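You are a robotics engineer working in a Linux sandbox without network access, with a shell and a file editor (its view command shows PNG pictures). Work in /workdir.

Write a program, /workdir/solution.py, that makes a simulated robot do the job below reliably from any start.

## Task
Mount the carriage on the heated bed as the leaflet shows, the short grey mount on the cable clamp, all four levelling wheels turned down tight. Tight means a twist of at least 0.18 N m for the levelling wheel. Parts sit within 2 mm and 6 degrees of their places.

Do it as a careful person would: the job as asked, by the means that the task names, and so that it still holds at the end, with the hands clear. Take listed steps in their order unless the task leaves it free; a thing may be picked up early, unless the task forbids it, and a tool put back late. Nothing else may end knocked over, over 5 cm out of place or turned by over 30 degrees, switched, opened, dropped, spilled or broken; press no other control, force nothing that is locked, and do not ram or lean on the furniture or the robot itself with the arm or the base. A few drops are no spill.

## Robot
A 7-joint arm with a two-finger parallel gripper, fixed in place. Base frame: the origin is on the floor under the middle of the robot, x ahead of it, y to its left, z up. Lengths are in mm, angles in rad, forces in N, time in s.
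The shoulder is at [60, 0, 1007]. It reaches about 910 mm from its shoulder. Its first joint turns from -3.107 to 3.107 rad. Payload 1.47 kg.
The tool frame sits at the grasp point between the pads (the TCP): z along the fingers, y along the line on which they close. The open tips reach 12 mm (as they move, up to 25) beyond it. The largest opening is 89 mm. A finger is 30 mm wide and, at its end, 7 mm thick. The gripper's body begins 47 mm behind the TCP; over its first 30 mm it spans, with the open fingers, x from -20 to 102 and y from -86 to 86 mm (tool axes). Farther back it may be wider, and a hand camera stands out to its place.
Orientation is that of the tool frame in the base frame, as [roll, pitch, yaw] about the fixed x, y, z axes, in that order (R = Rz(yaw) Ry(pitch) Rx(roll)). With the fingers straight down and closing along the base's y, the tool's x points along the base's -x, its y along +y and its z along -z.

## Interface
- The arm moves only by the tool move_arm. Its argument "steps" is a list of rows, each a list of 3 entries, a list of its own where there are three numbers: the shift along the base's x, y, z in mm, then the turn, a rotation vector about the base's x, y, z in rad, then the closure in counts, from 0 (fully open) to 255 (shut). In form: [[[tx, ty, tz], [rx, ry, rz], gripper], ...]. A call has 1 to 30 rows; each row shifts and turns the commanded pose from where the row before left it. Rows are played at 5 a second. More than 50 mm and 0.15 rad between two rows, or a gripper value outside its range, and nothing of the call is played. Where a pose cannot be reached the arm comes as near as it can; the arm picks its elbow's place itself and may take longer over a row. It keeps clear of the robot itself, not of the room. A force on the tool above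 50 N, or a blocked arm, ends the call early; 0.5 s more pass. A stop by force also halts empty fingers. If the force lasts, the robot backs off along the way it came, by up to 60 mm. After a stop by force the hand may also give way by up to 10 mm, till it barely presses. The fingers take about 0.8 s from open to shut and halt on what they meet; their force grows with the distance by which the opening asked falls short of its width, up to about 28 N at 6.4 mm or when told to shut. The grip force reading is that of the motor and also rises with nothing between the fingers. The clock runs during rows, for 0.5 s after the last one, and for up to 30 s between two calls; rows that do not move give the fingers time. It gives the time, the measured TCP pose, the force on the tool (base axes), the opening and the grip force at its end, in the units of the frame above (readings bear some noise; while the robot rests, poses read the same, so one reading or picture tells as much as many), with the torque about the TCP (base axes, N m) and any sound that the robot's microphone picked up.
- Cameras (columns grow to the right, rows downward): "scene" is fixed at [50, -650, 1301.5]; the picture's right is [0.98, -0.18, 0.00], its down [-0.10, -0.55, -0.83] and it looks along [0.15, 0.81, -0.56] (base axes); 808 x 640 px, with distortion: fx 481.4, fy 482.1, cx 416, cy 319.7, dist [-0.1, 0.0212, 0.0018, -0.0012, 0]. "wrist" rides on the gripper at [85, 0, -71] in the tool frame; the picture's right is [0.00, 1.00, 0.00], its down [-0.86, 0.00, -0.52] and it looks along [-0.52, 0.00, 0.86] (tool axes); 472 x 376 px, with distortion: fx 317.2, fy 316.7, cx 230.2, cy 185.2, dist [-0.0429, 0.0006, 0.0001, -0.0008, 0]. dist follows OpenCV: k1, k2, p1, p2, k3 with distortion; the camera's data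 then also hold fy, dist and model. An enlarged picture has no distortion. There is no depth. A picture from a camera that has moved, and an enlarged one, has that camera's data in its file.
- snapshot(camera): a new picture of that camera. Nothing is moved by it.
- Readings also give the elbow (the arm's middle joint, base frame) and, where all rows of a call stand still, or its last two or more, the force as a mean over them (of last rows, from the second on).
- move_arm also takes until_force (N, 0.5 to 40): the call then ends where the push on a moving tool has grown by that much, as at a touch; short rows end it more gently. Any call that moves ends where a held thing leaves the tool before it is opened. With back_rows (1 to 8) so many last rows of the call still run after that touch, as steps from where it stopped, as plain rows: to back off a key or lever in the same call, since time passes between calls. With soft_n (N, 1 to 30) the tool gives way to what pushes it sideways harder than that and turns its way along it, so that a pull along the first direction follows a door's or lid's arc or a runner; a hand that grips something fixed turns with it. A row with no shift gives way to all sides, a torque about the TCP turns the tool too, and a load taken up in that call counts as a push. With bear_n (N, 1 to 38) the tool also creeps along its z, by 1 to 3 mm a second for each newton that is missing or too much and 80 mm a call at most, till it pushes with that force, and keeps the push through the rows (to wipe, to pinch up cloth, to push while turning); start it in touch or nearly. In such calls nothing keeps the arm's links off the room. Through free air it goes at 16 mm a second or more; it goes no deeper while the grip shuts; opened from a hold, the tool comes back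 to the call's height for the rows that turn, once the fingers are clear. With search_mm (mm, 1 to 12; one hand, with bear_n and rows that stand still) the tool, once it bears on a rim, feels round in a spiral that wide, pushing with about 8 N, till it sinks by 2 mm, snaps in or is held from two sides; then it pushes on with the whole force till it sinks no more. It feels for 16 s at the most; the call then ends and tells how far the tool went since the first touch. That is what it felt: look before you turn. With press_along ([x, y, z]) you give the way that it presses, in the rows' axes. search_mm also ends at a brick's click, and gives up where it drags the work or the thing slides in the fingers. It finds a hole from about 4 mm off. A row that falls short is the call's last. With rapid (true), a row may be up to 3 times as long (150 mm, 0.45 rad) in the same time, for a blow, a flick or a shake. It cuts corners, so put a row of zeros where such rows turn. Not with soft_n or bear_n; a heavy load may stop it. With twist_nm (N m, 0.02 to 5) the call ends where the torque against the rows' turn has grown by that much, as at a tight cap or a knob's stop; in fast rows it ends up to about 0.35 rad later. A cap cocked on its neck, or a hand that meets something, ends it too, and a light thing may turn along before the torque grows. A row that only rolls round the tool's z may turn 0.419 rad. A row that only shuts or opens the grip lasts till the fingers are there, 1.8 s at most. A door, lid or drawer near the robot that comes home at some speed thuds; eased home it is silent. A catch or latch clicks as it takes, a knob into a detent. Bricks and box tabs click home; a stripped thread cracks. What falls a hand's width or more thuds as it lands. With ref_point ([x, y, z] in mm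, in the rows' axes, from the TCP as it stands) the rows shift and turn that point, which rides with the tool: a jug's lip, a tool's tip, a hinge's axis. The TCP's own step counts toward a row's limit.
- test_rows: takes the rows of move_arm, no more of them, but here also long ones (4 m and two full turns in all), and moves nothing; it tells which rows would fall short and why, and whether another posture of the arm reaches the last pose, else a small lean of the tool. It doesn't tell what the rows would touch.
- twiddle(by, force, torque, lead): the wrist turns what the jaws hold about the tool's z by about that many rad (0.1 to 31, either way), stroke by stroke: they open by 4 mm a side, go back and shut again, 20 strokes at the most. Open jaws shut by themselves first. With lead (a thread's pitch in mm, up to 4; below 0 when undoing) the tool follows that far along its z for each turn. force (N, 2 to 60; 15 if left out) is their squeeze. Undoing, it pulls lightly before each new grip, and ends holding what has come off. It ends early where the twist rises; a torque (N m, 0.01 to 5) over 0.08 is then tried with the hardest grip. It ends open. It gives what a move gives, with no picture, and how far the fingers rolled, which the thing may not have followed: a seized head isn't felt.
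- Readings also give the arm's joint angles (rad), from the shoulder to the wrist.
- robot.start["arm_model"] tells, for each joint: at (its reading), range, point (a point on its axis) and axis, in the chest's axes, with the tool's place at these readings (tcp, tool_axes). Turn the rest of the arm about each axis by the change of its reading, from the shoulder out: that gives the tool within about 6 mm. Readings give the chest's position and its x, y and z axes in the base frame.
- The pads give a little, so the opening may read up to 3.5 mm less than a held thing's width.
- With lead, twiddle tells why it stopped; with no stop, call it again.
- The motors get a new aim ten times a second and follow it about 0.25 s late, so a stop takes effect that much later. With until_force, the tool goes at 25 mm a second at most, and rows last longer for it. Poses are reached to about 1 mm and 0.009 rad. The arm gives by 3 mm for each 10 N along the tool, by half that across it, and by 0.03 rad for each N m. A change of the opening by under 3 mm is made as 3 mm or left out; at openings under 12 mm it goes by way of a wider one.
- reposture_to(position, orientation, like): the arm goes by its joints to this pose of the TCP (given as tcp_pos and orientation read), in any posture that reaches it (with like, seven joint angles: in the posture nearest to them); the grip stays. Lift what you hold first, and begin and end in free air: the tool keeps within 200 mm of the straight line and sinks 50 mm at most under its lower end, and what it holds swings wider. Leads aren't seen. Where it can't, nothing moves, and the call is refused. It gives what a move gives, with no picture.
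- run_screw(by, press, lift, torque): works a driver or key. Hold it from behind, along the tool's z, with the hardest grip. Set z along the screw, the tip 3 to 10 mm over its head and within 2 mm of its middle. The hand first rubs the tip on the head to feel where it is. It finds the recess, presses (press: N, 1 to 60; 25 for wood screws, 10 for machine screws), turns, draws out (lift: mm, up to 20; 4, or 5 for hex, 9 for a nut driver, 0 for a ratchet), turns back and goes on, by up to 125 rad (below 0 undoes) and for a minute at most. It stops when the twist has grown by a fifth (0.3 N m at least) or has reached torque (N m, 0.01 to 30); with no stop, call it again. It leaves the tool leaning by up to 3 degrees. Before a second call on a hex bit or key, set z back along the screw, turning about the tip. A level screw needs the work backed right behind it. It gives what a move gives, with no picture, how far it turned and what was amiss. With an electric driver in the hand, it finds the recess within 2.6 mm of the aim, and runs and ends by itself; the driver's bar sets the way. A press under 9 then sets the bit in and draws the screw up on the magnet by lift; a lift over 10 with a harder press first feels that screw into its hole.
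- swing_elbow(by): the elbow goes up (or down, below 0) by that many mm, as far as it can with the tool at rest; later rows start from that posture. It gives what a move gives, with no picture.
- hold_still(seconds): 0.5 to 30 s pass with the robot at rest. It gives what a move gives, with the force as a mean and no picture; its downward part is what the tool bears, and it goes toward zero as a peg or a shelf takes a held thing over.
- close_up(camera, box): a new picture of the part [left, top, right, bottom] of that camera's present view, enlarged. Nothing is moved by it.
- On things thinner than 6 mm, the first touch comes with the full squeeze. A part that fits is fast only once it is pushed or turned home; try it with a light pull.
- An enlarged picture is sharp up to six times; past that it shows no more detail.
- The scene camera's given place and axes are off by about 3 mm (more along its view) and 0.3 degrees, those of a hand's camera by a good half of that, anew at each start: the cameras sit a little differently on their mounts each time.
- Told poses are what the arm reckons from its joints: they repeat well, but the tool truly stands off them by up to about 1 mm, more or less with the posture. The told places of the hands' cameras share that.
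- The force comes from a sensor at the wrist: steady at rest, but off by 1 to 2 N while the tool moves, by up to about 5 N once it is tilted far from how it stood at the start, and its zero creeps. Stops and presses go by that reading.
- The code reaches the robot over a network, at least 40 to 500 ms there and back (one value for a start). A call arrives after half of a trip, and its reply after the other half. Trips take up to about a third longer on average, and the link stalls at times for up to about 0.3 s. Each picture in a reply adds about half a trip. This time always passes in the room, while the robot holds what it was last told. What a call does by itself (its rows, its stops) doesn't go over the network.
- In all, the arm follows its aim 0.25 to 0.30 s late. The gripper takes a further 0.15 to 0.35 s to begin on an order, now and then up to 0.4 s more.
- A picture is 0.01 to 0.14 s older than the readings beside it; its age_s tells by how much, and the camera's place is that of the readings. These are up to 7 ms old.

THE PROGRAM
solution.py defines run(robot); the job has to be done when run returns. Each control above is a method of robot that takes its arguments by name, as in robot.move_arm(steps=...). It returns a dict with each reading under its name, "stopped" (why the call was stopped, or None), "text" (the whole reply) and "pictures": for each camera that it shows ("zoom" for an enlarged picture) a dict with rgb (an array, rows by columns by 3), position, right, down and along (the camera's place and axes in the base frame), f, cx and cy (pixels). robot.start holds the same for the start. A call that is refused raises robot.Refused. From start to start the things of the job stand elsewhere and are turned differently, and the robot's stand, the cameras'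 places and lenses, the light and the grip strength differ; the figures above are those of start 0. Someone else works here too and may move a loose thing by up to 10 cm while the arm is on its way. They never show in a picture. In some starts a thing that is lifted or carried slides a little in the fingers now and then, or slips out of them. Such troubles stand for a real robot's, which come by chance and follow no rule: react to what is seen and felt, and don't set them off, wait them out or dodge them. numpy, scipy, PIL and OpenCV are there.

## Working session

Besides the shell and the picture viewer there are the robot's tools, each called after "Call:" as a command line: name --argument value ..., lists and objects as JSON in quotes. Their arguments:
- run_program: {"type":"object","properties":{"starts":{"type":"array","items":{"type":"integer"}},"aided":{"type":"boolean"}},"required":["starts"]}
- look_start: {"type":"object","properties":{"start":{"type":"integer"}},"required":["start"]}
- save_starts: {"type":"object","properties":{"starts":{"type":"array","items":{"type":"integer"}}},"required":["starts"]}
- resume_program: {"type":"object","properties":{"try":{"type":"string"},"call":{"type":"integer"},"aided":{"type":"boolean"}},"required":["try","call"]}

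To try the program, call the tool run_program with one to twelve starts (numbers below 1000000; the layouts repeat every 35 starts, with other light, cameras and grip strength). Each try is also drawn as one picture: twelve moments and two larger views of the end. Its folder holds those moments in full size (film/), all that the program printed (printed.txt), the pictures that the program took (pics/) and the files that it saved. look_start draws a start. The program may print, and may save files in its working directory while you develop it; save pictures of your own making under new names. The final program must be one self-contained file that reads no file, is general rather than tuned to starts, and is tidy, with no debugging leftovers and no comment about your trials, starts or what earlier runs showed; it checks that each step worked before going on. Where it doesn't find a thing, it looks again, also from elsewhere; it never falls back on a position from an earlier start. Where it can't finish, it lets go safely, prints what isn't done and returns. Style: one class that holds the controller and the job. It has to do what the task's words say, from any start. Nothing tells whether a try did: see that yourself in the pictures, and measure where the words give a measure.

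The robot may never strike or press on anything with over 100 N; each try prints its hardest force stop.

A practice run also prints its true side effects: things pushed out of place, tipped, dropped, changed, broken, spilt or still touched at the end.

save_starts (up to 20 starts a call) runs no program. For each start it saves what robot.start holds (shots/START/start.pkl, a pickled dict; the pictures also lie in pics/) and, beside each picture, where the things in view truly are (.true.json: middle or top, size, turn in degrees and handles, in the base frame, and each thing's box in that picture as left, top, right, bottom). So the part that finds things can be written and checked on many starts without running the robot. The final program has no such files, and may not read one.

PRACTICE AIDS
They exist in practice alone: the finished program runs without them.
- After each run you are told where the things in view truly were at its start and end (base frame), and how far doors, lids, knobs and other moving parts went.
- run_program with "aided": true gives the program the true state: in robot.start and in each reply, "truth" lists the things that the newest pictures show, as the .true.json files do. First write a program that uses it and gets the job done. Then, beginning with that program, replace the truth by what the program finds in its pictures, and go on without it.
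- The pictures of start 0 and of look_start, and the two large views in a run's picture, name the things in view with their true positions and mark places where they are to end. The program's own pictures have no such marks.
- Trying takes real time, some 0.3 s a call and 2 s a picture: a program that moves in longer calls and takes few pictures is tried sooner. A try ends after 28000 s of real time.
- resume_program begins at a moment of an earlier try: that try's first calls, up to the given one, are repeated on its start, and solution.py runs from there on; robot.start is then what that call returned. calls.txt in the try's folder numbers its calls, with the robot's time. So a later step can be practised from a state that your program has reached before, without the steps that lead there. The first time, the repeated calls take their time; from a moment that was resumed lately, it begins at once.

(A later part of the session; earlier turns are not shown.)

```bash
cd /workdir && sed -n 1,450p src/c_job.py
```

```text
# ---------------------------------------------------------------- the robot and its job

STEPS = [(CLAMP, SCREWS[0]), (SHORT_MOUNT, SCREWS[0] + (0, 0, 3)), *[(TALL_MOUNT, screw) for screw in SCREWS[1:]],
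         (CARRIAGE, np.array([0.0, 0, 18])), *[(WHEEL, screw + (0, 0, 21)) for screw in SCREWS]]
TIGHT = 0.18
STARTED = 4.5           # the height over its seat of a wheel whose thread has just taken
SEATED = 3.8            # the greatest height, as one picture measures it, of a part that is down on its seat
SURE = 0.76             # the merit of a fit that needs no second look
CRAMPED = -7.0          # the least ease of a pose that the arm still goes to
FULL_OPENING = 88.8
SHUT = 255
STILL = (np.zeros(3), np.zeros(3))
USUAL_BED_HEIGHT = 750.0
STROKE_END = 2.5
ARM_LENGTH, WRIST_BEHIND, WRIST_ASIDE = 648.8, 246.8, 76.0
FLAT = (4, 4, 0.3, 1e-4, 1e-4, 0.15)       # how far a fit may shift and turn a part that lies flat
PROPPED = (3, 3, 3, 0.08, 0.08, 0.1)
MAP_HALF, MAP_STEP = 480.0, 3.0


def stroke_step(lean):
    """The turn of one row: a plain roll of the hand may be faster than a leaning hand's turn."""
    return 0.14 if lean else 0.4


class BedAssembler:
    """The arm's controller and the job. A step that goes wrong raises RuntimeError and is tried anew."""

    def __init__(self, robot):
        self.robot = robot
        self.troubles = (RuntimeError, robot.Refused)
        self.state = robot.start
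        self.closure = 0
        self.shoulder = np.add(robot.start["chest position"], robot.start["arm_model"]["point"][1])
        self.wrist = view_of(robot.start["pictures"]["wrist"])
        self.camera = inv(self.tool) @ self.wrist.eye
        self.bed = self.wood = self.leaflet = None
        self.placed = []        # mounted parts, with their poses on the bed
        self.sighted = []       # places where loose parts seem to lie, the likeliest first
        self.map_centre = self.cells = None
        self.clutter = np.ones((int(2 * MAP_HALF / MAP_STEP),) * 2, bool)
        self.failed_grips = []
        self.held = self.grasp = self.held_width = self.release_lean = None

    # ------------------------------------------------------------ arm

    @property
    def tool(self):
        return frame(self.state["tcp_pos"], Rotation.from_euler("xyz", self.state["orientation"]).as_rotvec())

    @property
    def bench(self):
        return self.bed[2, 3] - BENCH_BELOW_BED

    @property
    def assembly(self):
        return [] if self.bed is None else [(BED, self.bed)] + [(thing, self.bed @ seat) for thing, seat in self.placed]

    def play(self, rows, **guards):
        """Plays (shift, turn) rows; tells whether a guard stopped them."""
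        steps = [[list(map(float, shift)), list(map(float, turn)), self.closure] for shift, turn in rows]
        for first in range(0, len(steps), 30):
            self.state = self.robot.move_arm(steps=steps[first:first + 30], **guards)
            if self.held and self.state["opening"] < self.held_width - 4:
                raise RuntimeError(f"the {self.held.name} slipped out of the fingers")
            if self.state["stopped"]:
                if not guards:
                    raise RuntimeError(self.state["stopped"])
                return True
        return False

    def set_opening(self, opening):
        closure = int(np.clip(round((FULL_OPENING - opening) / 0.35), 0, SHUT)) if opening else SHUT
        if closure != self.closure:
            self.closure = closure
            self.play([STILL] * 3)

    def bearing(self, place):
        return np.arctan2(place[1] - self.shoulder[1], place[0] - self.shoulder[0])

    def radius(self, place):
        return length((place - self.shoulder)[..., :2])

    def wrist_at(self, pose):
        """The way from the shoulder to the wrist at this tool pose."""
        behind = carry(pose, (0, 0, -WRIST_BEHIND)) - self.shoulder
        aside = behind - pose[:3, 2] * (behind @ pose[:3, 2])
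        return behind - WRIST_ASIDE * aside / length(aside)

    def spare_reach(self, pose):
        """How much farther the arm could stretch at this tool pose."""
        return ARM_LENGTH - length(self.wrist_at(pose))

    def wrist_bend(self, pose):
        """The angle between the forearm and the fingers; near 0 the wrist may flip over."""
        wrist = self.wrist_at(pose)
        elbow = 0.24 + 0.85 * np.arccos(min(1.0, length(wrist) / ARM_LENGTH))
        slope = np.arctan2(-wrist[2], length(wrist[:2])) + elbow
        return np.arccos(pose[:3, 2] @ np.r_[np.cos(slope) * wrist[:2] / length(wrist[:2]), -np.sin(slope)])

    def in_reach(self, pose):
        """The pose, shifted along its bearing if it is too far or too near."""
        outward = (pose[:3, 3] - self.shoulder) * (1, 1, 0) / self.radius(pose[:3, 3])
        pose = frame(outward * max(0.0, 290 - self.radius(pose[:3, 3]))) @ pose
        while self.spare_reach(pose) < 15 and self.radius(pose[:3, 3]) > 300:
            pose = frame(-5 * outward) @ pose
        return pose

    def last_joint(self, pose):
        """The angle of the last joint at this pose, with the elbow up."""
        return wrap(np.pi + self.bearing(pose[:3, 3]) - yaw_of(pose))

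    def path(self, start, goal, step=40.0):
        """Poses on the straight way to a goal; the hand turns the way that its last joint allows."""
        spin = (wrap(self.bearing(goal[:3, 3]) - self.bearing(start[:3, 3]))
                + self.last_joint(start) - self.last_joint(goal))
        if length(turn_between(start, goal)) < 0.1 and length(goal[:2, 3] - start[:2, 3]) < 30:
            spin = wrap(spin)
        tilt, shift = turn_between(level((0, 0, 0), spin) @ start, goal), goal[:3, 3] - start[:3, 3]
        count = int(max(length(shift) / step, (abs(spin) + length(tilt)) / 0.14)) + 1
        poses = []
        for share in np.linspace(0, 1, count + 1):
            pose = level((0, 0, 0), (share - 1) * spin) @ frame(turn=share * tilt) @ level((0, 0, 0), spin) @ start
            pose[:3, 3] = start[:3, 3] + share * shift
            poses.append(pose)
        return poses

    def follow(self, poses, rest=2, **guards):
        rows = [(b[:3, 3] - a[:3, 3], turn_between(a, b)) for a, b in zip(poses, poses[1:])]
        return self.play(rows + [STILL] * rest, **guards)

    def move(self, goal, step=40.0, rest=2, **guards):
        return self.follow(self.path(self.tool, goal, step), rest, **guards)

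    def settle(self, goal, points, within):
        """Nudges the hand until these points of the tool frame stand over their goals."""
        for _ in range(8):
            errors = carry(goal, points) - carry(self.tool, points)
            if length(errors[:, :2]).max() < within:
                break
            turn = turn_between(self.tool, goal) * (length(turn_between(self.tool, goal)) > 0.006)
            shift = errors.mean(0) - np.cross(turn, carry(self.tool, points).mean(0) - self.tool[:3, 3])
            self.play([(0.5 * shift, 0.6 * turn), STILL])
            within += 0.05

    def headroom(self, pose):
        """How far the hand keeps from the leaflet at this pose."""
        if self.leaflet is None:
            return np.inf
        foot, half = self.leaflet
        points = hand_points(max(self.state["opening"], WHEEL.width + 12))
        if self.held:
            points = np.vstack([points, carry(self.grasp, self.held.hull)])
        x, y, z = carry(inv(foot) @ pose, points).T
        return np.max([z * LEAFLET_LEAN - y, np.abs(x) - half, z - LEAFLET_HEIGHT], 0).min()

    def route(self, goal):
        """Poses that lead to a goal over everything that stands on the bench, and round the leaflet."""
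        points = [(x, y, 26) for x in (-15, 15) for y in (-25, 25)]
        if self.held:
            points = np.vstack([points, carry(self.grasp, self.held.hull)])
        ends = [self.tool, goal, upright(self.tool), upright(goal)]
        hang = max(np.max(-np.asarray(points) @ pose[2, :3]) for pose in ends)
        safe = self.bed[2, 3] + (55 if any(thing is CARRIAGE for thing, _ in self.placed) else 43) + hang
        start, end = (lifted(pose, max(0.0, safe - pose[2, 3])) for pose in (self.tool, goal))
        routes = [[], [upright(start), upright(end)]]
        for way in (-30, -80):
            hub = carry(self.bed, (0, way, max(start[2, 3], end[2, 3]) - self.bed[2, 3]))
            first, last = (frame(hub - pose[:3, 3]) @ pose for pose in (start, end))
            routes += [[first, last], [upright(first), upright(last)], [upright(start), upright(last)],
                       [upright(first), upright(end)]]

        def margin(pose):
            return min(self.headroom(pose), 10 * self.spare_reach(pose), 15 + 15 * self.wrist_bend(pose))

        enough, paths = min(20.0, margin(self.tool) - 1, margin(goal) - 1), []
        for between in routes:
            stops = [self.tool, start, *between, end, goal]
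            poses = stops[:1] + [pose for a, b in zip(stops, stops[1:]) if not np.allclose(a, b, atol=1e-3)
                                 for pose in self.path(a, b, 25.0 if self.held else 40.0)[1:]]
            paths.append((min(map(margin, poses)), poses))
            if paths[-1][0] >= enough:
                break
        return max(paths, key=lambda entry: entry[0])[1]

    def travel(self, goal):
        self.follow(self.route(goal))
        if length(self.tool[:3, 3] - goal[:3, 3]) > 6 or length(turn_between(self.tool, goal)) > 0.06:
            raise RuntimeError("the arm fell short of its goal")

    def reposture(self, goal):
        """Goes to a pose in free air and arrives there with the elbow up."""
        place = goal[:3, 3]
        self.state = self.robot.reposture_to(
            position=place.tolist(), orientation=Rotation.from_matrix(goal[:3, :3]).as_euler("xyz").tolist(),
            like=[float(self.bearing(place)), 0.0, 0.0, 1.9, 0.0, 1.2, float(self.last_joint(goal))])
        self.play([STILL] * 2)

    def parking(self):
        """A tool pose high between the robot and the bed."""
        way = (self.bed[:3, 3] - self.shoulder)[:2]
        place = np.r_[self.shoulder[:2] + 400 * way / length(way), self.bed[2, 3] + 200]
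        return self.easiest(lambda yaw: hand(place, yaw))

    def restore_posture(self):
        """Undoes a sideways drift of the elbow or a flip of the wrist."""
        _, _, swivel, _, roll, bend, _ = self.state["joint angles"]
        if abs(swivel) > 0.7 or abs(roll) > 1.8 or bend < 0:
            goal = self.parking()
            self.follow(self.route(goal))
            if self.tool[2, 3] > goal[2, 3] - 60:
                self.reposture(goal)

    def ease(self, pose):
        """How comfortable a tool pose is, by the joints' limits, the reach and the leaflet."""
        joint = abs(self.last_joint(pose))
        return min((2.8 - joint) * 100, self.headroom(pose) - 8, (self.spare_reach(pose) - 8) * 10, 30.0)

    def easiest(self, pose_at, joint=None, bonus=lambda pose: 0.0):
        """The most comfortable pose_at(yaw), with the last joint near a given angle or else near its present one."""
        joint = self.last_joint(self.tool) if joint is None else joint
        return max(map(pose_at, np.arange(0, 2 * np.pi, 0.1)),
                   key=lambda pose: self.ease(pose) - abs(self.last_joint(pose) - joint) + bonus(pose))

    def least_leaning(self, pose_at, **options):
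        """The most upright pose_at(yaw, lean) that is comfortable, or else the least uncomfortable."""
        goals = [self.easiest(lambda yaw: pose_at(yaw, lean), **options) for lean in LEANS]
        return next((goal for goal in goals if self.ease(goal) > 5), max(goals, key=self.ease))

    def lean_for(self, place):
        """The least lean with which the fingers can work at a place of the bed."""
        place = carry(self.bed, place)
        poses = [grip_at(place + (0, 0, 12), self.bearing(place) + np.pi + 0.9, WHEEL.width, lean) for lean in LEANS]
        return next((lean for lean, pose in zip(LEANS, poses) if self.spare_reach(pose) > 8), LEANS[-1])

    # ------------------------------------------------------------ looking

    def look(self, points=None, margin=1.0):
        """A picture from the hand's camera, enlarged round these points if there are any."""
        self.wrist.eye = self.tool @ self.camera
        if points is None:
            picture = self.robot.snapshot(camera="wrist")["pictures"]["wrist"]
        else:
            size, pixels = self.wrist.size, project(self.wrist, points)
            half = size * np.clip(((np.ptp(pixels, axis=0) * margin + 12) / size).max(), 1 / 6, 0.97) / 2
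            middle = np.clip((pixels.min(0) + pixels.max(0)) / 2, half, size - half)
            limits = [int(value) for value in np.r_[middle - half, middle + half].round()]
            picture = self.robot.close_up(camera="wrist", box=limits)["pictures"]["zoom"]
        view = view_of(picture, [(finger_shape(self.state["opening"]), self.tool)] + self.assembly)
        view.eye = self.wrist.eye
        return view

    def viewpoint(self, place, yaw, distance, lean=0.0, above=0.0):
        """The tool pose from which the camera sees a place from that far, that much above the picture's middle."""
        pose = leaning(hand((0, 0, 0), yaw), lean)
        return frame(place - carry(pose @ self.camera, (0, -above, distance))) @ pose

    def face(self, place, distance, turn=0.0):
        """Aims the camera at a place, with the hand turned by about that much from how it stands."""
        joint = self.last_joint(self.tool) - np.copysign(turn, self.last_joint(self.tool))
        self.travel(self.least_leaning(lambda yaw, lean: self.viewpoint(place, yaw, distance, lean, 22), joint=joint))

    def find_bed(self):
        """Finds the bed from the start's pictures, else from further places round the robot."""
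        start, pictures = self.tool, self.robot.start["pictures"]
        views = [view_of(pictures["scene"]), view_of(pictures["wrist"], [(finger_shape(self.state["opening"]), start)])]
        high = max(start[2, 3], self.shoulder[2] + 40)
        self.set_opening(12)
        for sweep in (0.0, -0.6, 0.6, -1.2, 1.2, -1.8):
            for rough, _ in [guess for view in views for guess in spot_beds(view, USUAL_BED_HEIGHT)[:2]]:
                if self.confirm_bed(rough[:3, 3], high):
                    return
            bearing = self.bearing(start[:3, 3]) + sweep
            place = np.r_[self.shoulder[:2] + 400 * np.array([np.cos(bearing), np.sin(bearing)]), high + 60]
            self.reposture(hand(place, bearing - 0.5))
            views = [self.look(), view_of(self.robot.snapshot(camera="scene")["pictures"]["scene"])]
        raise RuntimeError("the heated bed was not found")

    def confirm_bed(self, place, high):
        if not 300 < self.radius(place) < 850:
            return False
        goal = self.viewpoint(place, self.bearing(place) - 0.7, 250)
        self.reposture(self.in_reach(lifted(goal, high - goal[2, 3])))
        view = self.look()
        for _, bed in spot_beds(view, place[2])[:2]:
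            bed, _ = fit(view, BED, bed, (20, 20, 20, 1e-4, 1e-4, 0.2), (14, 9, 6, 4, 3))
            close = self.look(carry(bed, BED.hull))
            bed, quality = fit(close, BED, bed, (9, 9, 9, 1e-4, 1e-4, 0.1), (5, 3, 2, 1.5))
            bed = turn_by_mark(close, bed)
            if quality > 0.5 and bed is not None:
                self.bed, self.wood = bed, wood_tone(view.rgb)
                self.map_centre = bed[:3, 3] - (0, 0, BENCH_BELOW_BED)
                return True
        return False

    def survey(self, offset=(0, 0)):
        """Looks over the bench from above and notes where loose parts seem to lie."""
        self.set_opening(12)
        facing, views = yaw_of(self.bed) + np.pi / 2, []
        for x, y in ((130, -150), (130, 60), (-170, 60), (-170, -150)):
            place = carry(self.bed, (x + offset[0], y + offset[1], 290))
            self.travel(self.in_reach(hand(place, min(facing, self.bearing(place) - 0.4))))
            views.append(self.look())
            self.map_bench(views[-1])
        self.leaflet = self.leaflet or spot_leaflet(views, self.bed, self.wood)
        entries = []
        for view in views:
            ground = colours(view.rgb, self.wood)["wood"] | silhouette(view, view.screens[1:])
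            for thing in (CLAMP, SHORT_MOUNT, TALL_MOUNT, CARRIAGE, WHEEL):
                for place, patch, misfit in spot_parts(view, thing, self.wood, self.bench):
                    reach = 22 if thing is CARRIAGE else 3
                    merit = ground[grown(patch, reach + 6) & ~grown(patch, reach)].mean() + 0.5 * (thing is CARRIAGE)
                    if merit > 0.5 and self.radius(place) < 880 and self.before_leaflet(place):
                        entries.append((merit - misfit - 0.7 * self.near_bed(place, 0), thing, place))
        self.sighted = [entry[1:] for entry in sorted(entries, key=lambda entry: -entry[0])]
        self.log("survey", [(round(float(m), 2), t.name[:5], *p[:2].round().astype(int).tolist()) for m, t, p in sorted(entries, key=lambda entry: -entry[0])])

    def map_bench(self, view, taken=()):
        """Notes where the bench is not bare in a view, leaving out the (shape, pose) pairs that are taken off it."""
        rgb, seen, self.cells = plan_view(view, level(self.map_centre), MAP_HALF, MAP_STEP)
        gone = sample(silhouette(view, taken, grow=3).astype(np.float32), project(view, self.cells)) > 0
        self.clutter[seen | gone] = opened(~colours(rgb, self.wood)["wood"] & seen & ~gone, 3)[seen | gone]

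    def near_bed(self, place, margin):
        return np.abs(carry(inv(self.bed), place)[..., :2]).max(-1) < BOARD + margin

    def before_leaflet(self, place):
        if self.leaflet is None:
            return True
        x, y, _ = carry(inv(self.leaflet[0]), place)
        return y < 5 or abs(x) > self.leaflet[1] + max(0.0, y)

    def calibrate(self):
        """Measures the bed and the camera's mount from four sides, and their height by a light touch."""
        views, middle = [], self.bed[:3, 3]
        for side in (0.5, 2.0, 3.6, 5.4):
            goal = self.viewpoint(middle, self.bearing(middle) - side, 230)
            self.travel(self.in_reach(lifted(goal, max(0.0, 20 - self.headroom(goal)) / LEAFLET_LEAN)))
            for corner in rim(BED.solids[0], 1):
                views.append(self.look(carry(self.bed, 0.9 * corner + 22 * circle(8))))
        self.bed, mount = calibrate(views, self.bed)
        self.camera = self.camera @ mount
        self.set_opening(8)
        place = self.bed[:3, 3] + (0, 0, finger_reach(8))
        touch = self.easiest(lambda yaw: hand(place, yaw))
        self.travel(lifted(touch, 10))
        if not self.move(lifted(touch, -8), 1.5, 0, until_force=2.5):
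            raise RuntimeError("the bed is not where the pictures show it")
        self.play([STILL] * 2)
        error = self.tool[2, 3] - place[2]
        self.bed = lifted(self.bed, error)
        self.camera = frame((0, 0, -error)) @ self.camera
        self.log("bed", self.bed[:3, 3], yaw_of(self.bed), "camera", self.camera[:3, 3], mount[:3, 3], error)

    def track_bed(self, place, cover):
        """Measures the bed anew round one of its places, as it has some play in its holder.

        The cover is the (shape, pose) pair of the part in hand or on that place.
        """
        view = self.look(carry(self.bed, place * (1, 1, 0) + (70 if place[0] else 130) * circle(8)))
        view.screens = [screen for screen in view.screens if screen[0] is not BED] + [cover]
        spread = (2, 2, 0.05, 1e-4, 1e-4, 0.02)
        bed, quality = fit(view, BED, self.bed, spread)
        if quality < 0.9:
            poses = [self.bed @ frame((x, y, 0)) for x in (-3, 0, 3) for y in (-3, 0, 3)]
            bed, quality = best_fit(view, BED, poses, spread)
        self.log("track", carry(bed, place) - carry(self.bed, place), float(yaw_of(bed)) * 57.3, quality)
        if quality > 0.65:
            self.bed = level(bed[:3, 3], yaw_of(bed))

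    def is_threaded(self, thing, pose):
        x, y, z = (carry(inv(self.bed), pose[:3, 3]) - SCREWS).T
        return thing is WHEEL and np.any((np.hypot(x, y) < 5) & (z < SCREW_TOP - 1))

    def sunk(self, thing, pose):
        """The share of a part that would lie inside the bench or the bed at this pose."""
        points = carry(pose, thing.points)
        return np.mean(points[:, 2] < surface_under(self.assembly[:1], points, self.bench) - 3)

    def floors_under(self, view, thing, patch):
        """The heights at which the part that shows as a patch may be lying."""
        rises = np.arange(60)
        ray = np.array([on_plane(view, middle_of(patch), self.bench + thing.middle[2] + rise) for rise in rises])
        heights = surface_under(self.assembly, ray, self.bench)
        floors = {self.bench, *heights[np.abs(heights - self.bench - rises) < 4]}
        if self.near_bed(ray[10], 50 if thing is CARRIAGE else 0):
            floors |= {self.bed[2, 3] + rise for rise in ((0, 18, SCREW_TOP) if thing is CARRIAGE else (0,))}
        return floors

    def measure(self, wide, thing, patch):
        """The pose of the loose part that shows as a patch in a wide view, and how sure that is."""
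        floors = self.floors_under(wide, thing, patch)
        trials = [trial for floor in floors for trial in resting_poses(wide, thing, patch, floor)]
        trials.sort(key=lambda trial: -trial[0])
        if trials[0][0] < 0.4:
            return None, 0.0
        close = self.look(carry(trials[0][1], thing.hull), 1.6)
        poses = [pose for score, pose in trials if score > trials[0][0] - 0.25]

        def merit(entry):
            pose, quality = entry
            return quality + 0.04 * (lean_of(pose) < 0.01) - 0.06 * (not lies_flat(pose)) - self.sunk(thing, pose)

        def laid_flat(pose):
            return best_fit(close, thing, phases_of(thing, pose), FLAT, spans=(4, 3, 2, 1.2, 0.7, 0.7))

        found = [laid_flat(pose) for pose in poses]
        flat = max(map(merit, found))
        if max(map(merit, found)) < SURE or len(floors) > 1:
            found += sift(close, thing, poses[:4] + propped_poses(wide, thing, patch, poses[:5], floors))
            pose, _ = max(found, key=merit)
            if lean_of(pose) < 0.08:
                places = [on_plane(close, project(close, pose[:3, 3]), floor) for floor in floors]
                found += [laid_flat(level(place, yaw_of(pose))) for place in places]
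        best = max(found, key=merit)
        pose = best[0]
        share = colour_share(close, thing, pose, self.wood)
        self.log("measure", thing.name, pose[:3, 3], "lean", lean_of(pose), "q", merit(best), "flat", flat, "share", share, "score", trials[0][0])
        if share < 0.55 or self.is_threaded(thing, pose):
            return None, 0.0
        return flipped(thing, pose) if thing.smooth and lean_of(pose) > np.pi / 2 else pose, merit(best)

    def inspect(self, thing, place):
        """Looks for a loose part at a place, from further sides while in doubt; gives its pose or None."""
        self.set_opening(FULL_OPENING if thing is CARRIAGE else 12)
        found = [(0.7 if thing.colour == "grey" else 0.62, None, None)]
        for turn in (0.0, 2.0, 1.2):
            self.face(place, 270 if thing is CARRIAGE else 210, turn)
            wide = self.look()
            blind = silhouette(wide, wide.screens[:1]) | np.pad(np.zeros(wide.size[::-1] - 2, bool), 1, constant_values=1)
            spots = [spot for spot in spot_parts(wide, thing, self.wood, self.bench) if self.before_leaflet(spot[0])]
            for spot, patch, _ in sorted(spots, key=lambda spot: length(spot[0] - place) + 60 * spot[2])[:3]:
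                pose, merit = self.measure(wide, thing, patch)
                covered = (grown(patch, 3) & blind).any()
                found.append((merit - 0.1 * covered + 0.06 * (thing is CARRIAGE), pose, wide))
                if merit > 0.55 or not turn and (covered or self.near_bed(spot, 30)):
                    place = spot
                    break
            else:
                break
            if found[-1][0] > SURE:
                break
        _, pose, wide = max(found, key=lambda entry: entry[0])
        if pose is not None:
            self.map_bench(wide, [(thing, pose)])
        return pose

    def locate(self, thing):
```

```bash
cd /workdir && sed -n 450,900p src/c_job.py
```

```text
    def locate(self, thing):
        """Brings the camera over a loose part of this kind and gives its pose."""
        self.set_opening(12)
        self.restore_posture()
        for offset in ((0, 0), (-70, 40), (80, -40), None):
            for _ in range(8):
                place = next((place for kind, place in self.sighted if kind is thing), None)
                if place is None:
                    break
                self.sighted = [entry for entry in self.sighted if entry[0] is not thing or length(entry[1] - place) > 18]
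                pose = self.inspect(thing, place)
                if pose is not None:
                    middle = carry(pose, thing.middle)
                    self.sighted = [(thing, middle)] + [entry for entry in self.sighted if length(entry[1] - middle) > 18]
                    if length(middle - place) > 40:
                        self.sighted.append((thing, place))
                    return pose
            if offset is not None:
                self.survey(offset)
        raise LookupError(f"no loose {thing.name} was found")

    def height_on(self, thing, place):
        """How far above its seat a part sits on its screws; infinite if it is not seen there."""
        self.track_bed(place, (thing, self.bed @ frame(place)))
        seat, clear = self.bed @ frame(place), SCREW_TOP - place[2]
        view = self.look(np.vstack([carry(lifted(seat, rise), thing.hull) for rise in (0, clear / 2)]), 1.2)
        poses = [pose for rise in np.arange(0, clear, 3) for pose in phases_of(thing, lifted(seat, rise))]
        pose, quality = best_fit(view, thing, poses, (1.5, 1.5, 3, 0.01, 0.01, 0.1))
        offset = carry(inv(seat), pose[:3, 3])
        share = colour_share(view, thing, pose, self.wood)
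        self.log("height", thing.name, offset, turn_between(seat, pose), quality, share)
        good = quality > 0.5 and share > 0.55 and length(offset[:2]) < 3 and lean_of(pose) < 0.08
        return offset[2] if good else np.inf

    # ------------------------------------------------------------ handling

    def obstacles(self, thing, pose, clutter=13.0):
        """The floor of a part, and points on top of all that stands round it; unknown things count as that high."""
        distance = length((self.cells - carry(pose, thing.middle))[..., :2])
        near = (distance > 6) & (distance < 140)
        points, floor = self.cells[near], carry(pose, thing.hull)[:, 2].min()
        points[:, 2] = np.maximum(surface_under(self.assembly, points, self.bench), self.bench + clutter * self.clutter[near])
        return floor, points[points[:, 2] > floor + 2.5]

    def choose_grip(self, thing, pose, lean):
        """The best grip on a part, if possible one with the given lean with which it can be mounted."""
        everything, known = self.obstacles(thing, pose), self.obstacles(thing, pose, 0.0)

        def merit(grip):
            ease = self.ease(grip.goal)
            if ease < CRAMPED:
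                return ease - 200
            gap = min(room(grip.goal, grip.width + 10, everything), 8.0)
            grip.blocked = gap < 2 and room(grip.goal, grip.width + 6.5, known) < -0.5
            again = sum(abs(grip.goal[:3, 1] @ failed[:3, 1]) > 0.92 and length((grip.goal - failed)[:3, 3]) < 4
                        for failed in self.failed_grips)
            turn = abs(self.last_joint(grip.goal) - self.last_joint(self.tool))
            return min(ease, 4 * ease, 10 + 2.5 * gap) + 0.1 * ease - 0.3 * turn - 45 * grip.blocked - 12 * again - grip.cost

        if lean_of(pose) > 0.55 and thing is not CARRIAGE:
            kinds = [righting_grips(thing, pose)]
        else:
            kinds = [holding_grips(thing, pose, trial) for trial in dict.fromkeys((lean, *LEANS))]
        best = []
        for grips in kinds + [makeshift_grips(sum(kinds, []) + plain_grips(thing, pose))]:
            best.append(max(grips, key=merit))
            if merit(best[-1]) > 5:
                break
        return max(best, key=merit)

    def pick(self, thing, lean):
        """Takes a loose part; tells whether it is held as it is to be mounted, with this lean."""
        pose = self.locate(thing)
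        grip = self.choose_grip(thing, pose, lean)
        if self.ease(grip.goal) < CRAMPED or grip.blocked or len(self.failed_grips) > 2:
            self.failed_grips = []
            return self.drag(thing, pose)
        spread = FLAT if lies_flat(pose) else PROPPED
        roomy = room(grip.goal, grip.width + 12, self.obstacles(thing, pose)) > 2
        self.set_opening(grip.width + (12 if roomy else 6.5))
        self.travel(grip.goal @ frame((0, 0, -75 if thing is CARRIAGE else -35)))
        seen, quality = fit(self.look(carry(pose, thing.hull), 1.4), thing, pose, spread)
        self.log("again", seen[:3, 3] - pose[:3, 3], quality, "headroom", self.headroom(grip.goal), "lean", grip.lean, grip.width, "cost", grip.cost, "room", room(grip.goal, grip.width + 6.5, self.obstacles(thing, pose)), room(grip.goal, grip.width + 6.5, self.obstacles(thing, pose, 0.0)))
        if quality < 0.45:
            raise RuntimeError(f"the {thing.name} is no longer where it was")
        shift = frame(carry(seen, thing.middle) - carry(pose, thing.middle))
        goal = (shift if thing.round else seen @ inv(pose)) @ grip.goal
        above = goal @ frame((0, 0, -2 * thing.middle[2] - 3 - 22 * np.sin(lean_of(pose)) * (thing is WHEEL)))
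        self.move(above, rest=0)
        self.settle(above, np.array([[0, 0, 25.0]]), 0.7)
        self.failed_grips.append(goal)
        self.move(frame(goal[:3, 3] - above[:3, 3]) @ self.tool, 4, 0, until_force=4)
        short = (goal - self.tool)[:3, 3] @ goal[:3, 2]
        if short > 6.5:
            raise RuntimeError(f"the fingers met something on their way to the {thing.name}")
        self.set_opening(0)
        self.log("gripped", self.state["opening"], "short", short)
        if not -4.5 < self.state["opening"] - grip.width < 2.5:
            raise RuntimeError(f"the fingers missed the {thing.name}")
        view = self.look(carry(seen, thing.hull), 1.4)
        pose, quality = fit(view, thing, seen, spread)
        if quality < 0.5:
            pose, quality = sift(view, thing, phases_of(thing, seen))[0]
        self.log("in hand", (inv(self.tool) @ pose)[:3, 3], quality)
        if quality < 0.4:
            raise RuntimeError(f"the {thing.name} is not seen in the fingers")
        self.failed_grips.pop()
        self.sighted.pop(0)
        self.held, self.grasp, self.held_width = thing, inv(self.tool) @ pose, self.state["opening"]
        self.release_lean = grip.lean
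        self.draw_clear()
        return grip.lean == lean and grip.cost == 0 and short < 3 and lean_of(pose) < 0.01

    def drag(self, thing, pose):
        """Lays the shut fingers on a part that cannot be gripped and draws it to where there is more room."""
        middle, obstacles = carry(pose, thing.middle), self.obstacles(thing, pose)
        top = np.r_[middle[:2], carry(pose, thing.hull)[:, 2].max()]
        goal = self.least_leaning(lambda yaw, lean: grip_at(top, yaw, 0, lean),
                                  bonus=lambda goal: 3 * min(room(goal, 0, obstacles), 5.0))
        if self.ease(goal) < CRAMPED:
            self.sighted.append(self.sighted.pop(0))
            raise RuntimeError(f"the {thing.name} lies where the hand cannot get at it")
        offsets = np.vstack([middle - obstacles[1], 99 * (middle - self.bed[:3, 3])]) * (1, 1, 0)
        away = (offsets / length(offsets)[:, None] ** 4).sum(0)
        if lean_of(goal) < np.pi - 0.1:
            away = (self.shoulder - middle) * (1, 1, 0)
        self.log("shove", away / length(away), self.ease(goal), np.pi - lean_of(goal))
        self.set_opening(0)
        self.travel(lifted(goal, 8))
        if self.move(lifted(goal, -thing.middle[2]), 2, 0, until_force=3):
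            self.play([(2.5 * away / length(away), np.zeros(3))] * 10, bear_n=3.0, press_along=[0, 0, -1])
        self.move(lifted(self.tool, 30), 10)

    def draw_clear(self):
        """Draws a part that was taken from under the carriage's edge out sideways."""
        points = carry(self.tool @ self.grasp, self.held.points)
        roof = [(thing, pose) for thing, pose in self.assembly if thing is CARRIAGE]
        for shift in [reach * way for reach in (0, 6, 12, 20, 30) for way in circle(12)]:
            if surface_under(roof, points + 0.8 * shift, self.bench).max() < points[:, 2].max() + 2:
                break
        if shift.any():
            self.move(lifted(self.tool, 3), 3, 1)
            self.move(frame(shift) @ self.tool, 3, until_force=6)

    def check_grasp(self):
        """Measures the held part anew, since it may have slid in the fingers; gives the view."""
        thing, axes = self.held, self.tool[:3, :3]
        pose = self.tool @ self.grasp
        view = self.look(carry(pose, thing.hull), 1.7)
        seen, quality = fit(view, thing, pose, (1, 1, 0.1, 0.003, 0.003, 0.02), axes=axes)
        moved = length(carry(seen, thing.hull) - carry(pose, thing.hull)).max()
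        self.log("grasp", self.state["opening"], "moved", moved, quality)
        if moved > 0.5 or quality < 0.6:
            middle = carry(pose, thing.middle)
            poses = [frame(middle + axes @ (x, 0, z), axes @ (0, tilt, 0)) @ frame(-middle) @ pose
                     for x in (-4, 0, 4) for z in (-2, 2, 6) for tilt in (-0.25, 0, 0.25)]
            seen, quality = best_fit(view, thing, poses + [pose], (6, 0.5, 6, 0.01, 0.3, 0.2), axes=axes)
            seen, quality = best_fit(view, thing, phases_of(thing, seen), (3, 0.5, 3, 0.01, 0.1, 0.1), axes=axes)
            self.log("SLID", axes.T @ (seen[:3, 3] - pose[:3, 3]), axes.T @ turn_between(pose, seen), quality)
        if quality < 0.45:
            raise RuntimeError(f"the {thing.name} is not seen in the fingers")
        self.grasp = inv(self.tool) @ seen
        return view

    def aim(self, thing, seat):
        """The tool pose that brings the held part to its seat."""
        def pose_at(yaw):
            return seat @ level((0, 0, 0), yaw) @ inv(self.grasp)

        if thing is WHEEL:
            return self.easiest(pose_at, -STROKE_END)
        if thing.round:
            obstacles = self.obstacles(thing, seat)
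            return self.easiest(pose_at, bonus=lambda goal: 3 * min(room(goal, thing.width + 9, obstacles), 3.0))
        return max(map(pose_at, (0, np.pi) if thing is CARRIAGE else (0,)),
                   key=lambda goal: self.ease(goal) - abs(self.last_joint(goal) - self.last_joint(self.tool)))

    def put(self, thing, place):
        """Threads the held part on its screws, lowers it as far as it goes and lets go of it."""
        clear = SCREW_TOP - place[2]
        hover = clear + (28 if thing is WHEEL else 14)
        seat = inv(self.bed) @ self.aim(thing, self.bed @ frame(place)) @ self.grasp
        self.travel(lifted(self.bed @ seat @ inv(self.grasp), hover))
        for nudge in ((0, 0), (0, 0), (1.3, 0), (-1.3, 0), (0, 1.3), (0, -1.3), (2.6, 0), (-2.6, 0)):
            view, slack = self.check_grasp(), self.state["force"][2]
            self.track_bed(place, (thing, self.tool @ self.grasp))
            target = self.bed @ seat
            if thing.round:
                view.screens = [view.screens[0], (thing, self.tool @ self.grasp)]
                screw = self.bed @ frame(place * (1, 1, 0))
                seen, quality = fit(view, SCREW, screw, (1, 1, 0.05, 1e-4, 1e-4, 1e-4), (1.5, 1, 0.6, 0.4))
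                self.log("screw", (seen - screw)[:3, 3], quality)
                if quality > 0.7:
                    target = frame((seen - screw)[:3, 3]) @ target
            goal = target @ inv(self.grasp) @ frame((*nudge, 0))
            if abs(np.pi - lean_of(goal) - self.release_lean) > 0.3:
                raise RuntimeError(f"the {thing.name} has tipped in the fingers")
            if self.move(lifted(goal, clear + 3), 5, 0, until_force=6):
                if (self.tool @ self.grasp)[2, 3] > self.bed[2, 3] + SCREW_TOP + 6:
                    raise RuntimeError(f"something is in the way of the {thing.name}")
            self.settle(lifted(goal, clear + 3), carry(self.grasp, thing.holes), 0.4)
            self.log("settled", (self.tool @ self.grasp - goal @ self.grasp)[:3, 3])
            stopped = self.move(lifted(self.tool, goal[2, 3] - 1.5 - self.tool[2, 3]), 2, 0, until_force=5)
            self.log("lowered", self.tool[:3, 3] - goal[:3, 3], self.state["force"], stopped)
            if thing is WHEEL and self.start_thread(target, slack):
                return
            if thing is not WHEEL and self.slide_home(goal, clear):
                self.let_go()
                return self.move(lifted(self.tool, 75 if thing is CARRIAGE else 35))
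            self.move(lifted(goal, hover))
        raise RuntimeError(f"the {thing.name} does not go on its screw")

    def slide_home(self, goal, clear):
        """Helps a part that has caught on its way down the screws; tells whether it may be let go."""
        if self.tool[2, 3] - goal[2, 3] > clear - 5:
            self.play([STILL] * 5, bear_n=5.0, search_mm=2.5, press_along=[0, 0, -1])
            self.log("searched", self.tool[:3, 3] - goal[:3, 3], self.state["force"], self.state["stopped"])
        return self.tool[2, 3] - goal[2, 3] < (clear - 12 if self.held.round else 2.5)

    def let_go(self):
        self.held = None
        self.set_opening(self.state["opening"] + 9)

    def free_place(self):
        """The tool pose that sets the held part down upright on a bare, handy place of the bench."""
        thing, lean = self.held, self.release_lean
        bare = ~self.clutter & ~self.near_bed(self.cells, 5)
        free = cv2.distanceTransform(bare.astype(np.uint8), cv2.DIST_L2, 3) * MAP_STEP
        body = np.vstack([carry(self.grasp, thing.points[::6]), hand_points(self.held_width + 9),
                          finger_shape(self.held_width + 9).hull])
        places = self.cells[::6, ::6][free[::6, ::6] > 15]
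        goals = []
        for place in places[np.abs(self.radius(places) - 520) < 160]:
            for turn in np.arange(-2.4, 2.5, 0.4):
                poses = [leaning(hand(place + (0, 0, 60), self.bearing(place) + np.pi + turn), share * lean)
                         for share in (0.4, 0.7, 1.0)]
                pose, bend = poses[-1], min(0.5, *map(self.wrist_bend, poses))
                pose[:3, 3] = 0
                pose = frame(place - carry(pose @ self.grasp, thing.middle)) @ pose
                points = carry(pose, body)
                lowest = points[:, 2].min()
                low = points[points[:, 2] < lowest + 20 + 40 * lean]
                gap = sample(free, ((low - self.map_centre)[None, :, :2] + MAP_HALF) / MAP_STEP).min()
                way = length(place - self.tool[:3, 3])
                merit = min(gap, 25.0) - 0.02 * way - 6 * (way < 60) - abs(turn) + 30 * bend
                goals.append((merit, lifted(pose, self.bench - lowest)))
        if not goals:
            raise RuntimeError("there is no bare place on the bench")
        goals = sorted(goals, key=lambda entry: -entry[0])[:600]
        merit, goal = max(goals, key=lambda entry: entry[0] + self.ease(entry[1]) + min(self.headroom(entry[1]), 90) / 6)
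        self.log("free place", goal[:3, 3], merit, self.ease(goal))
        return goal

    def set_down(self):
        goal = self.free_place()
        self.clutter |= length((self.cells - goal[:3, 3])[..., :2]) < 25
        self.travel(lifted(goal, 20))
        self.move(lifted(goal, -3), 2, 0, until_force=3)
        self.sighted.insert(0, (self.held, carry(self.tool @ self.grasp, self.held.middle)))
        self.let_go()
        self.move(self.tool @ frame((0, 0, -35)), 10)

    # ------------------------------------------------------------ wheels

    def turn_about(self, centre, angle, step, rest=2, **guards):
        """Turns the hand clockwise about an upright axis while it follows the thread."""
        turns = np.linspace(0, angle, int(abs(angle) / step) + 2)
        return self.follow([lifted(turned(self.tool, centre, turn), -PITCH * turn / (2 * np.pi)) for turn in turns],
                           rest, **guards)

    def sweep(self, centre, way):
        """How far the hand can turn about an upright axis, clockwise (way 1) or back (way -1)."""
        angles = np.arange(0, max(0.0, STROKE_END - way * self.last_joint(self.tool)) + 0.01, 0.1)
        poses = [turned(self.tool, centre, way * angle) for angle in angles]
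        margins = np.array([min(self.headroom(pose) - 8, self.spare_reach(pose) - 6) for pose in poses])
        return angles[np.cumprod(margins > min(0.0, margins[0] - 0.5)).sum() - 1]

    def start_thread(self, seat, slack):
        """Turns the held wheel on to its screw under a light push; tells whether it took.

        In doubt, it is tried with a light pull; slack is the upward force that is read in free air.
        """
        centre = seat[:3, 3]
        self.turn_about(centre, self.sweep(centre, 1), 0.14, bear_n=3.0, twist_nm=0.12)
        self.play([STILL] * 2)
        depth = self.bed[2, 3] + SCREW_TOP - (self.tool @ self.grasp)[2, 3]
        self.log("thread", self.last_joint(self.tool), "depth", depth, self.state["force"], self.state["ft_torque"])
        if depth < 2.5:
            self.move(lifted(self.tool, 4.5), 1.5, 3)
            self.log("pull", self.state["force"], slack)
            if self.state["force"][2] > slack - 1.5:
                self.turn_about(centre, -self.sweep(centre, -1), 0.14)
                return False
            self.move(lifted(self.tool, -4), 1.5)
        self.held = None
        return True

    def wheel_grip(self, wheel, yaw, lean):
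        return grip_at(wheel[:3, 3] + (0, 0, 5), yaw, WHEEL.width, lean)

    def regrip_wheel(self, place, height, lean):
        """Lets go of a wheel on its screw, turns back and takes it anew; gives its pose."""
        self.set_opening(WHEEL.width + 9)
        seat = self.bed @ frame(place)
        goal = self.wheel_grip(lifted(seat, height), yaw_of(self.tool), lean)
        angle = self.sweep(seat[:3, 3], -1)
        back = [turned(goal, seat[:3, 3], -turn) for turn in np.linspace(0, angle, int(angle / stroke_step(lean)) + 2)]
        self.follow(self.path(self.tool, goal, 8) + back[1:])
        view = self.look(carry(lifted(seat, height), WHEEL.hull), 1.3)
        pose, quality = best_fit(view, WHEEL, phases_of(WHEEL, lifted(seat, height)), (2, 2, 2, 0.02, 0.02, 0.1))
        self.log("wheel", pose[:3, 3] - seat[:3, 3], lean_of(pose), quality, np.array(self.state["joint angles"]))
        if quality < 0.5 or lean_of(pose) > 0.1:
            raise RuntimeError("the levelling wheel does not sit on its screw")
        self.bed = frame((pose - seat)[:3, 3] * (1, 1, 0)) @ self.bed
        self.settle(self.wheel_grip(pose, yaw_of(self.tool), lean), np.array([[0, 0, 24.0]]), 0.7)
        self.set_opening(0)
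        if abs(self.state["opening"] - WHEEL.width) > 3:
            raise RuntimeError("the fingers missed the levelling wheel")
        return pose

    def pull_tight(self, centre, twists):
        """Turns on in small steps, noting the twists, until it has been well over what is asked."""
        while self.sweep(centre, 1) > 0.05:
            self.turn_about(centre, 0.1, 0.06, 1)
            twists.append(self.state["ft_torque"][2])
            if sum(twist > TIGHT + 0.07 for twist in twists) >= 2 or sum(twist > TIGHT + 0.03 for twist in twists) >= 5:
                self.log("TIGHT", np.array(twists))
                return True
            if len(twists) > 6 and max(twists[-6:]) < 0.06:
                break
        self.log("not yet tight", np.array(twists))
        return False

    def tighten(self, place, height, lean):
        """Turns a wheel that sits on its screw down, stroke by stroke, until it is tight."""
        turned_by, twists = 0.0, []
        for _ in range(60):
            wheel = self.regrip_wheel(place, height, lean)
            centre, start = (wheel if lean else self.tool)[:3, 3], self.last_joint(self.tool)
            stopped = self.turn_about(centre, self.sweep(centre, 1), **(
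                dict(step=0.14, bear_n=3.0) if height > STARTED else dict(step=stroke_step(lean))), twist_nm=0.1)
            stroke = self.last_joint(self.tool) - start
            height = max(0.0, wheel[2, 3] - self.bed[2, 3] - place[2] - PITCH * stroke / (2 * np.pi))
            if (stopped or self.state["ft_torque"][2] > 0.08) and self.pull_tight(centre, twists):
                self.set_opening(WHEEL.width + 9)
                return self.move(lifted(self.tool, 35))
            turned_by += max(stroke, 1.0)
            if turned_by > 24 * np.pi:
                break
        raise RuntimeError("the levelling wheel does not get tight")

    # ------------------------------------------------------------ the job

    def recover(self):
        """Empties and frees the hand after a mishap."""
        thing, self.held = self.held, None
        self.play([STILL] * 4)
        if thing and self.state["opening"] > self.held_width - 4:
            self.held = thing
        elif thing:
            below = carry(self.tool @ self.grasp, thing.middle)
            self.sighted.insert(0, (thing, np.r_[below[:2], self.bench + thing.middle[2]]))
        elif self.closure == SHUT:
            self.let_go()
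        self.move(lifted(self.tool, max(0.0, self.bed[2, 3] + 85 - self.tool[2, 3])), 20)
        self.restore_posture()
        if self.held:
            self.set_down()

    def attempt(self, thing, place, first):
        """One go at a step; a later one starts with a look at what is on the screws already."""
        height, lean = np.inf, self.lean_for(place) if thing.round else 0.0
        if not first and self.near_bed(self.tool[:3, 3], 40):
            self.face(carry(self.bed, place), 260 if thing is CARRIAGE else 190)
            height = self.height_on(thing, place)
        if height > (np.ptp(WHEEL.hull[:, 2]) if thing is WHEEL else SEATED):
            for _ in range(8):
                if self.pick(thing, lean):
                    break
                if self.held:
                    self.set_down()
            else:
                raise RuntimeError(f"no good grip on the {thing.name} was had")
            self.put(thing, place)
            height = STARTED
        elif thing is WHEEL:
            self.set_opening(WHEEL.width + 9)
            above = self.bed @ frame(place + (0, 0, height + 15))
            self.travel(self.easiest(lambda yaw: self.wheel_grip(above, yaw, lean)))
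        if thing is WHEEL:
            self.tighten(place, height, lean)
        if abs(self.height_on(thing, place)) > SEATED:
            self.sighted.insert(0, (thing, carry(self.bed, place + thing.middle)))
            raise RuntimeError(f"the {thing.name} is not down on its seat")

    def install(self, thing, place):
        self.failed_grips, troubled = [], False
        for _ in range(10):
            try:
                if troubled:
                    self.recover()
                self.attempt(thing, place, not troubled)
                return self.placed.append((thing, frame(place)))
            except self.troubles as trouble:
                print(f"Trying again: {trouble}")
                troubled = True
        raise RuntimeError(f"the {thing.name} could not be mounted")

    def withdraw(self):
        """Leaves the hand empty and clear of the work."""
        for _ in range(2):
            try:
                if self.bed is not None:
                    self.recover()
                    self.travel(self.parking())
                return
            except self.troubles as trouble:
                print(f"While withdrawing: {trouble}")

    def log(self, *words):
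        pass

    def run(self):
        try:
            self.find_bed()
            self.survey()
            self.calibrate()
            for thing, place in STEPS:
                self.install(thing, place)
            print("The carriage is mounted and all four wheels are tight.")
        except (*self.troubles, LookupError) as trouble:
            left = ", ".join(thing.name for thing, _ in STEPS[len(self.placed):])
            print(f"Stopped: {trouble}. Not mounted: {left}.")
        self.withdraw()


def run(robot):
    BedAssembler(robot).run()
```

```bash
cd /workdir && cat src/dev.py src/test.py; grep -n -E "TIGHT|RETW|twist" runs/022_start18/printed.txt | head -60
```

```text
import pickle, traceback
np.set_printoptions(precision=2, suppress=True, linewidth=220)
_run = run
class _Proxy:
    def __init__(s, robot):
        s._r = robot; s.start = robot.start; s.Refused = robot.Refused; s.calls = []
    def __getattr__(s, name):
        def call(**kw):
            try:
                r = getattr(s._r, name)(**kw)
            except s.Refused as e:
                print('REFUSED', name, e); s.calls.append((name, kw, str(e))); raise
            q = dict(r); q['pictures'] = {c: {k: v for k, v in p.items() if k != 'rgb'} for c, p in (r.get('pictures') or {}).items()}
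            s.calls.append((name, kw, q))
            extra = [l for l in r['text'].split('\n') if l.split(':')[0] not in ('clock','tcp_pos','orientation','force','mean force','ft_torque','opening','gripper_force','joint angles','elbow','chest position','chest axes',"joints allow a turn about the tool's z of")]
            if name not in ('close_up', 'snapshot') and extra and not extra[0].startswith("stops so far") and not (len(extra) == 1 and 'by as much as was asked' in extra[0]):
                print('   #', len(s.calls), name, extra)
            return r
        return call
def _log(self, *words):
    print(f"{self.state['clock']:6.1f} #{len(self.robot.calls)}", *[(round(float(w), 2) if isinstance(w, float) else w) for w in words], flush=True)
BedAssembler.log = _log
def run(robot):
    p = _Proxy(robot)
    job = BedAssembler(p)
    try:
        job.run()
    except Exception:
        traceback.print_exc(file=__import__('sys').stdout)
    pickle.dump((robot.start, p.calls), open('calls.pkl', 'wb'))
    pickle.dump({k: getattr(job, k) for k in ('bed', 'wood', 'leaflet', 'grasp', 'camera', 'sighted', 'placed', 'clutter', 'map_centre')}, open('job.pkl', 'wb'))


_withdraw = BedAssembler.withdraw
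def _twithdraw(self):
    def truth(place):
        t = self.robot.snapshot(camera='wrist')['truth']
        t = t['things'] if isinstance(t, dict) else t
        w = min((e for e in t if 'wheel' in e['name']), key=lambda e: length(np.array(e['centre']) - place))
        c = [e['yaw'] for e in t if 'heated' in e['name']]
        return w['yaw'], c, w['centre'][2]
    for thing, place in STEPS[6:]:
        lean = self.lean_for(place)
        self.set_opening(WHEEL.width + 9)
        above = self.bed @ frame(place + (0, 0, 15))
        self.travel(self.easiest(lambda yaw: self.wheel_grip(above, yaw, lean)))
        wheel = self.regrip_wheel(place, 0.5, lean); centre = self.tool[:3, 3]; rows = [(0, truth(centre))]
        for k in range(14):
            self.turn_about(centre, 0.025, 0.06, 2); rows.append((self.state['ft_torque'][2], truth(centre)))
            if rows[-1][0] > 0.2: break
        print('CHECK', rows)
        self.set_opening(WHEEL.width + 9); self.move(lifted(self.tool, 35))
    _withdraw(self)
BedAssembler.withdraw = _twithdraw
96: 379.8 #255 TIGHT [0.08 0.13 0.19 0.19 0.22 0.3  0.37]
117: 531.7 #334 TIGHT [0.06 0.09 0.12 0.13 0.3  0.25 0.18 0.15 0.2  0.3 ]
138: 669.9 #410 TIGHT [0.06 0.11 0.09 0.11 0.18 0.16 0.19 0.25 0.19 0.17 0.17 0.09 0.33 0.24 0.26]
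159: 809.0 #482 TIGHT [0.17 0.22 0.29 0.35]
```

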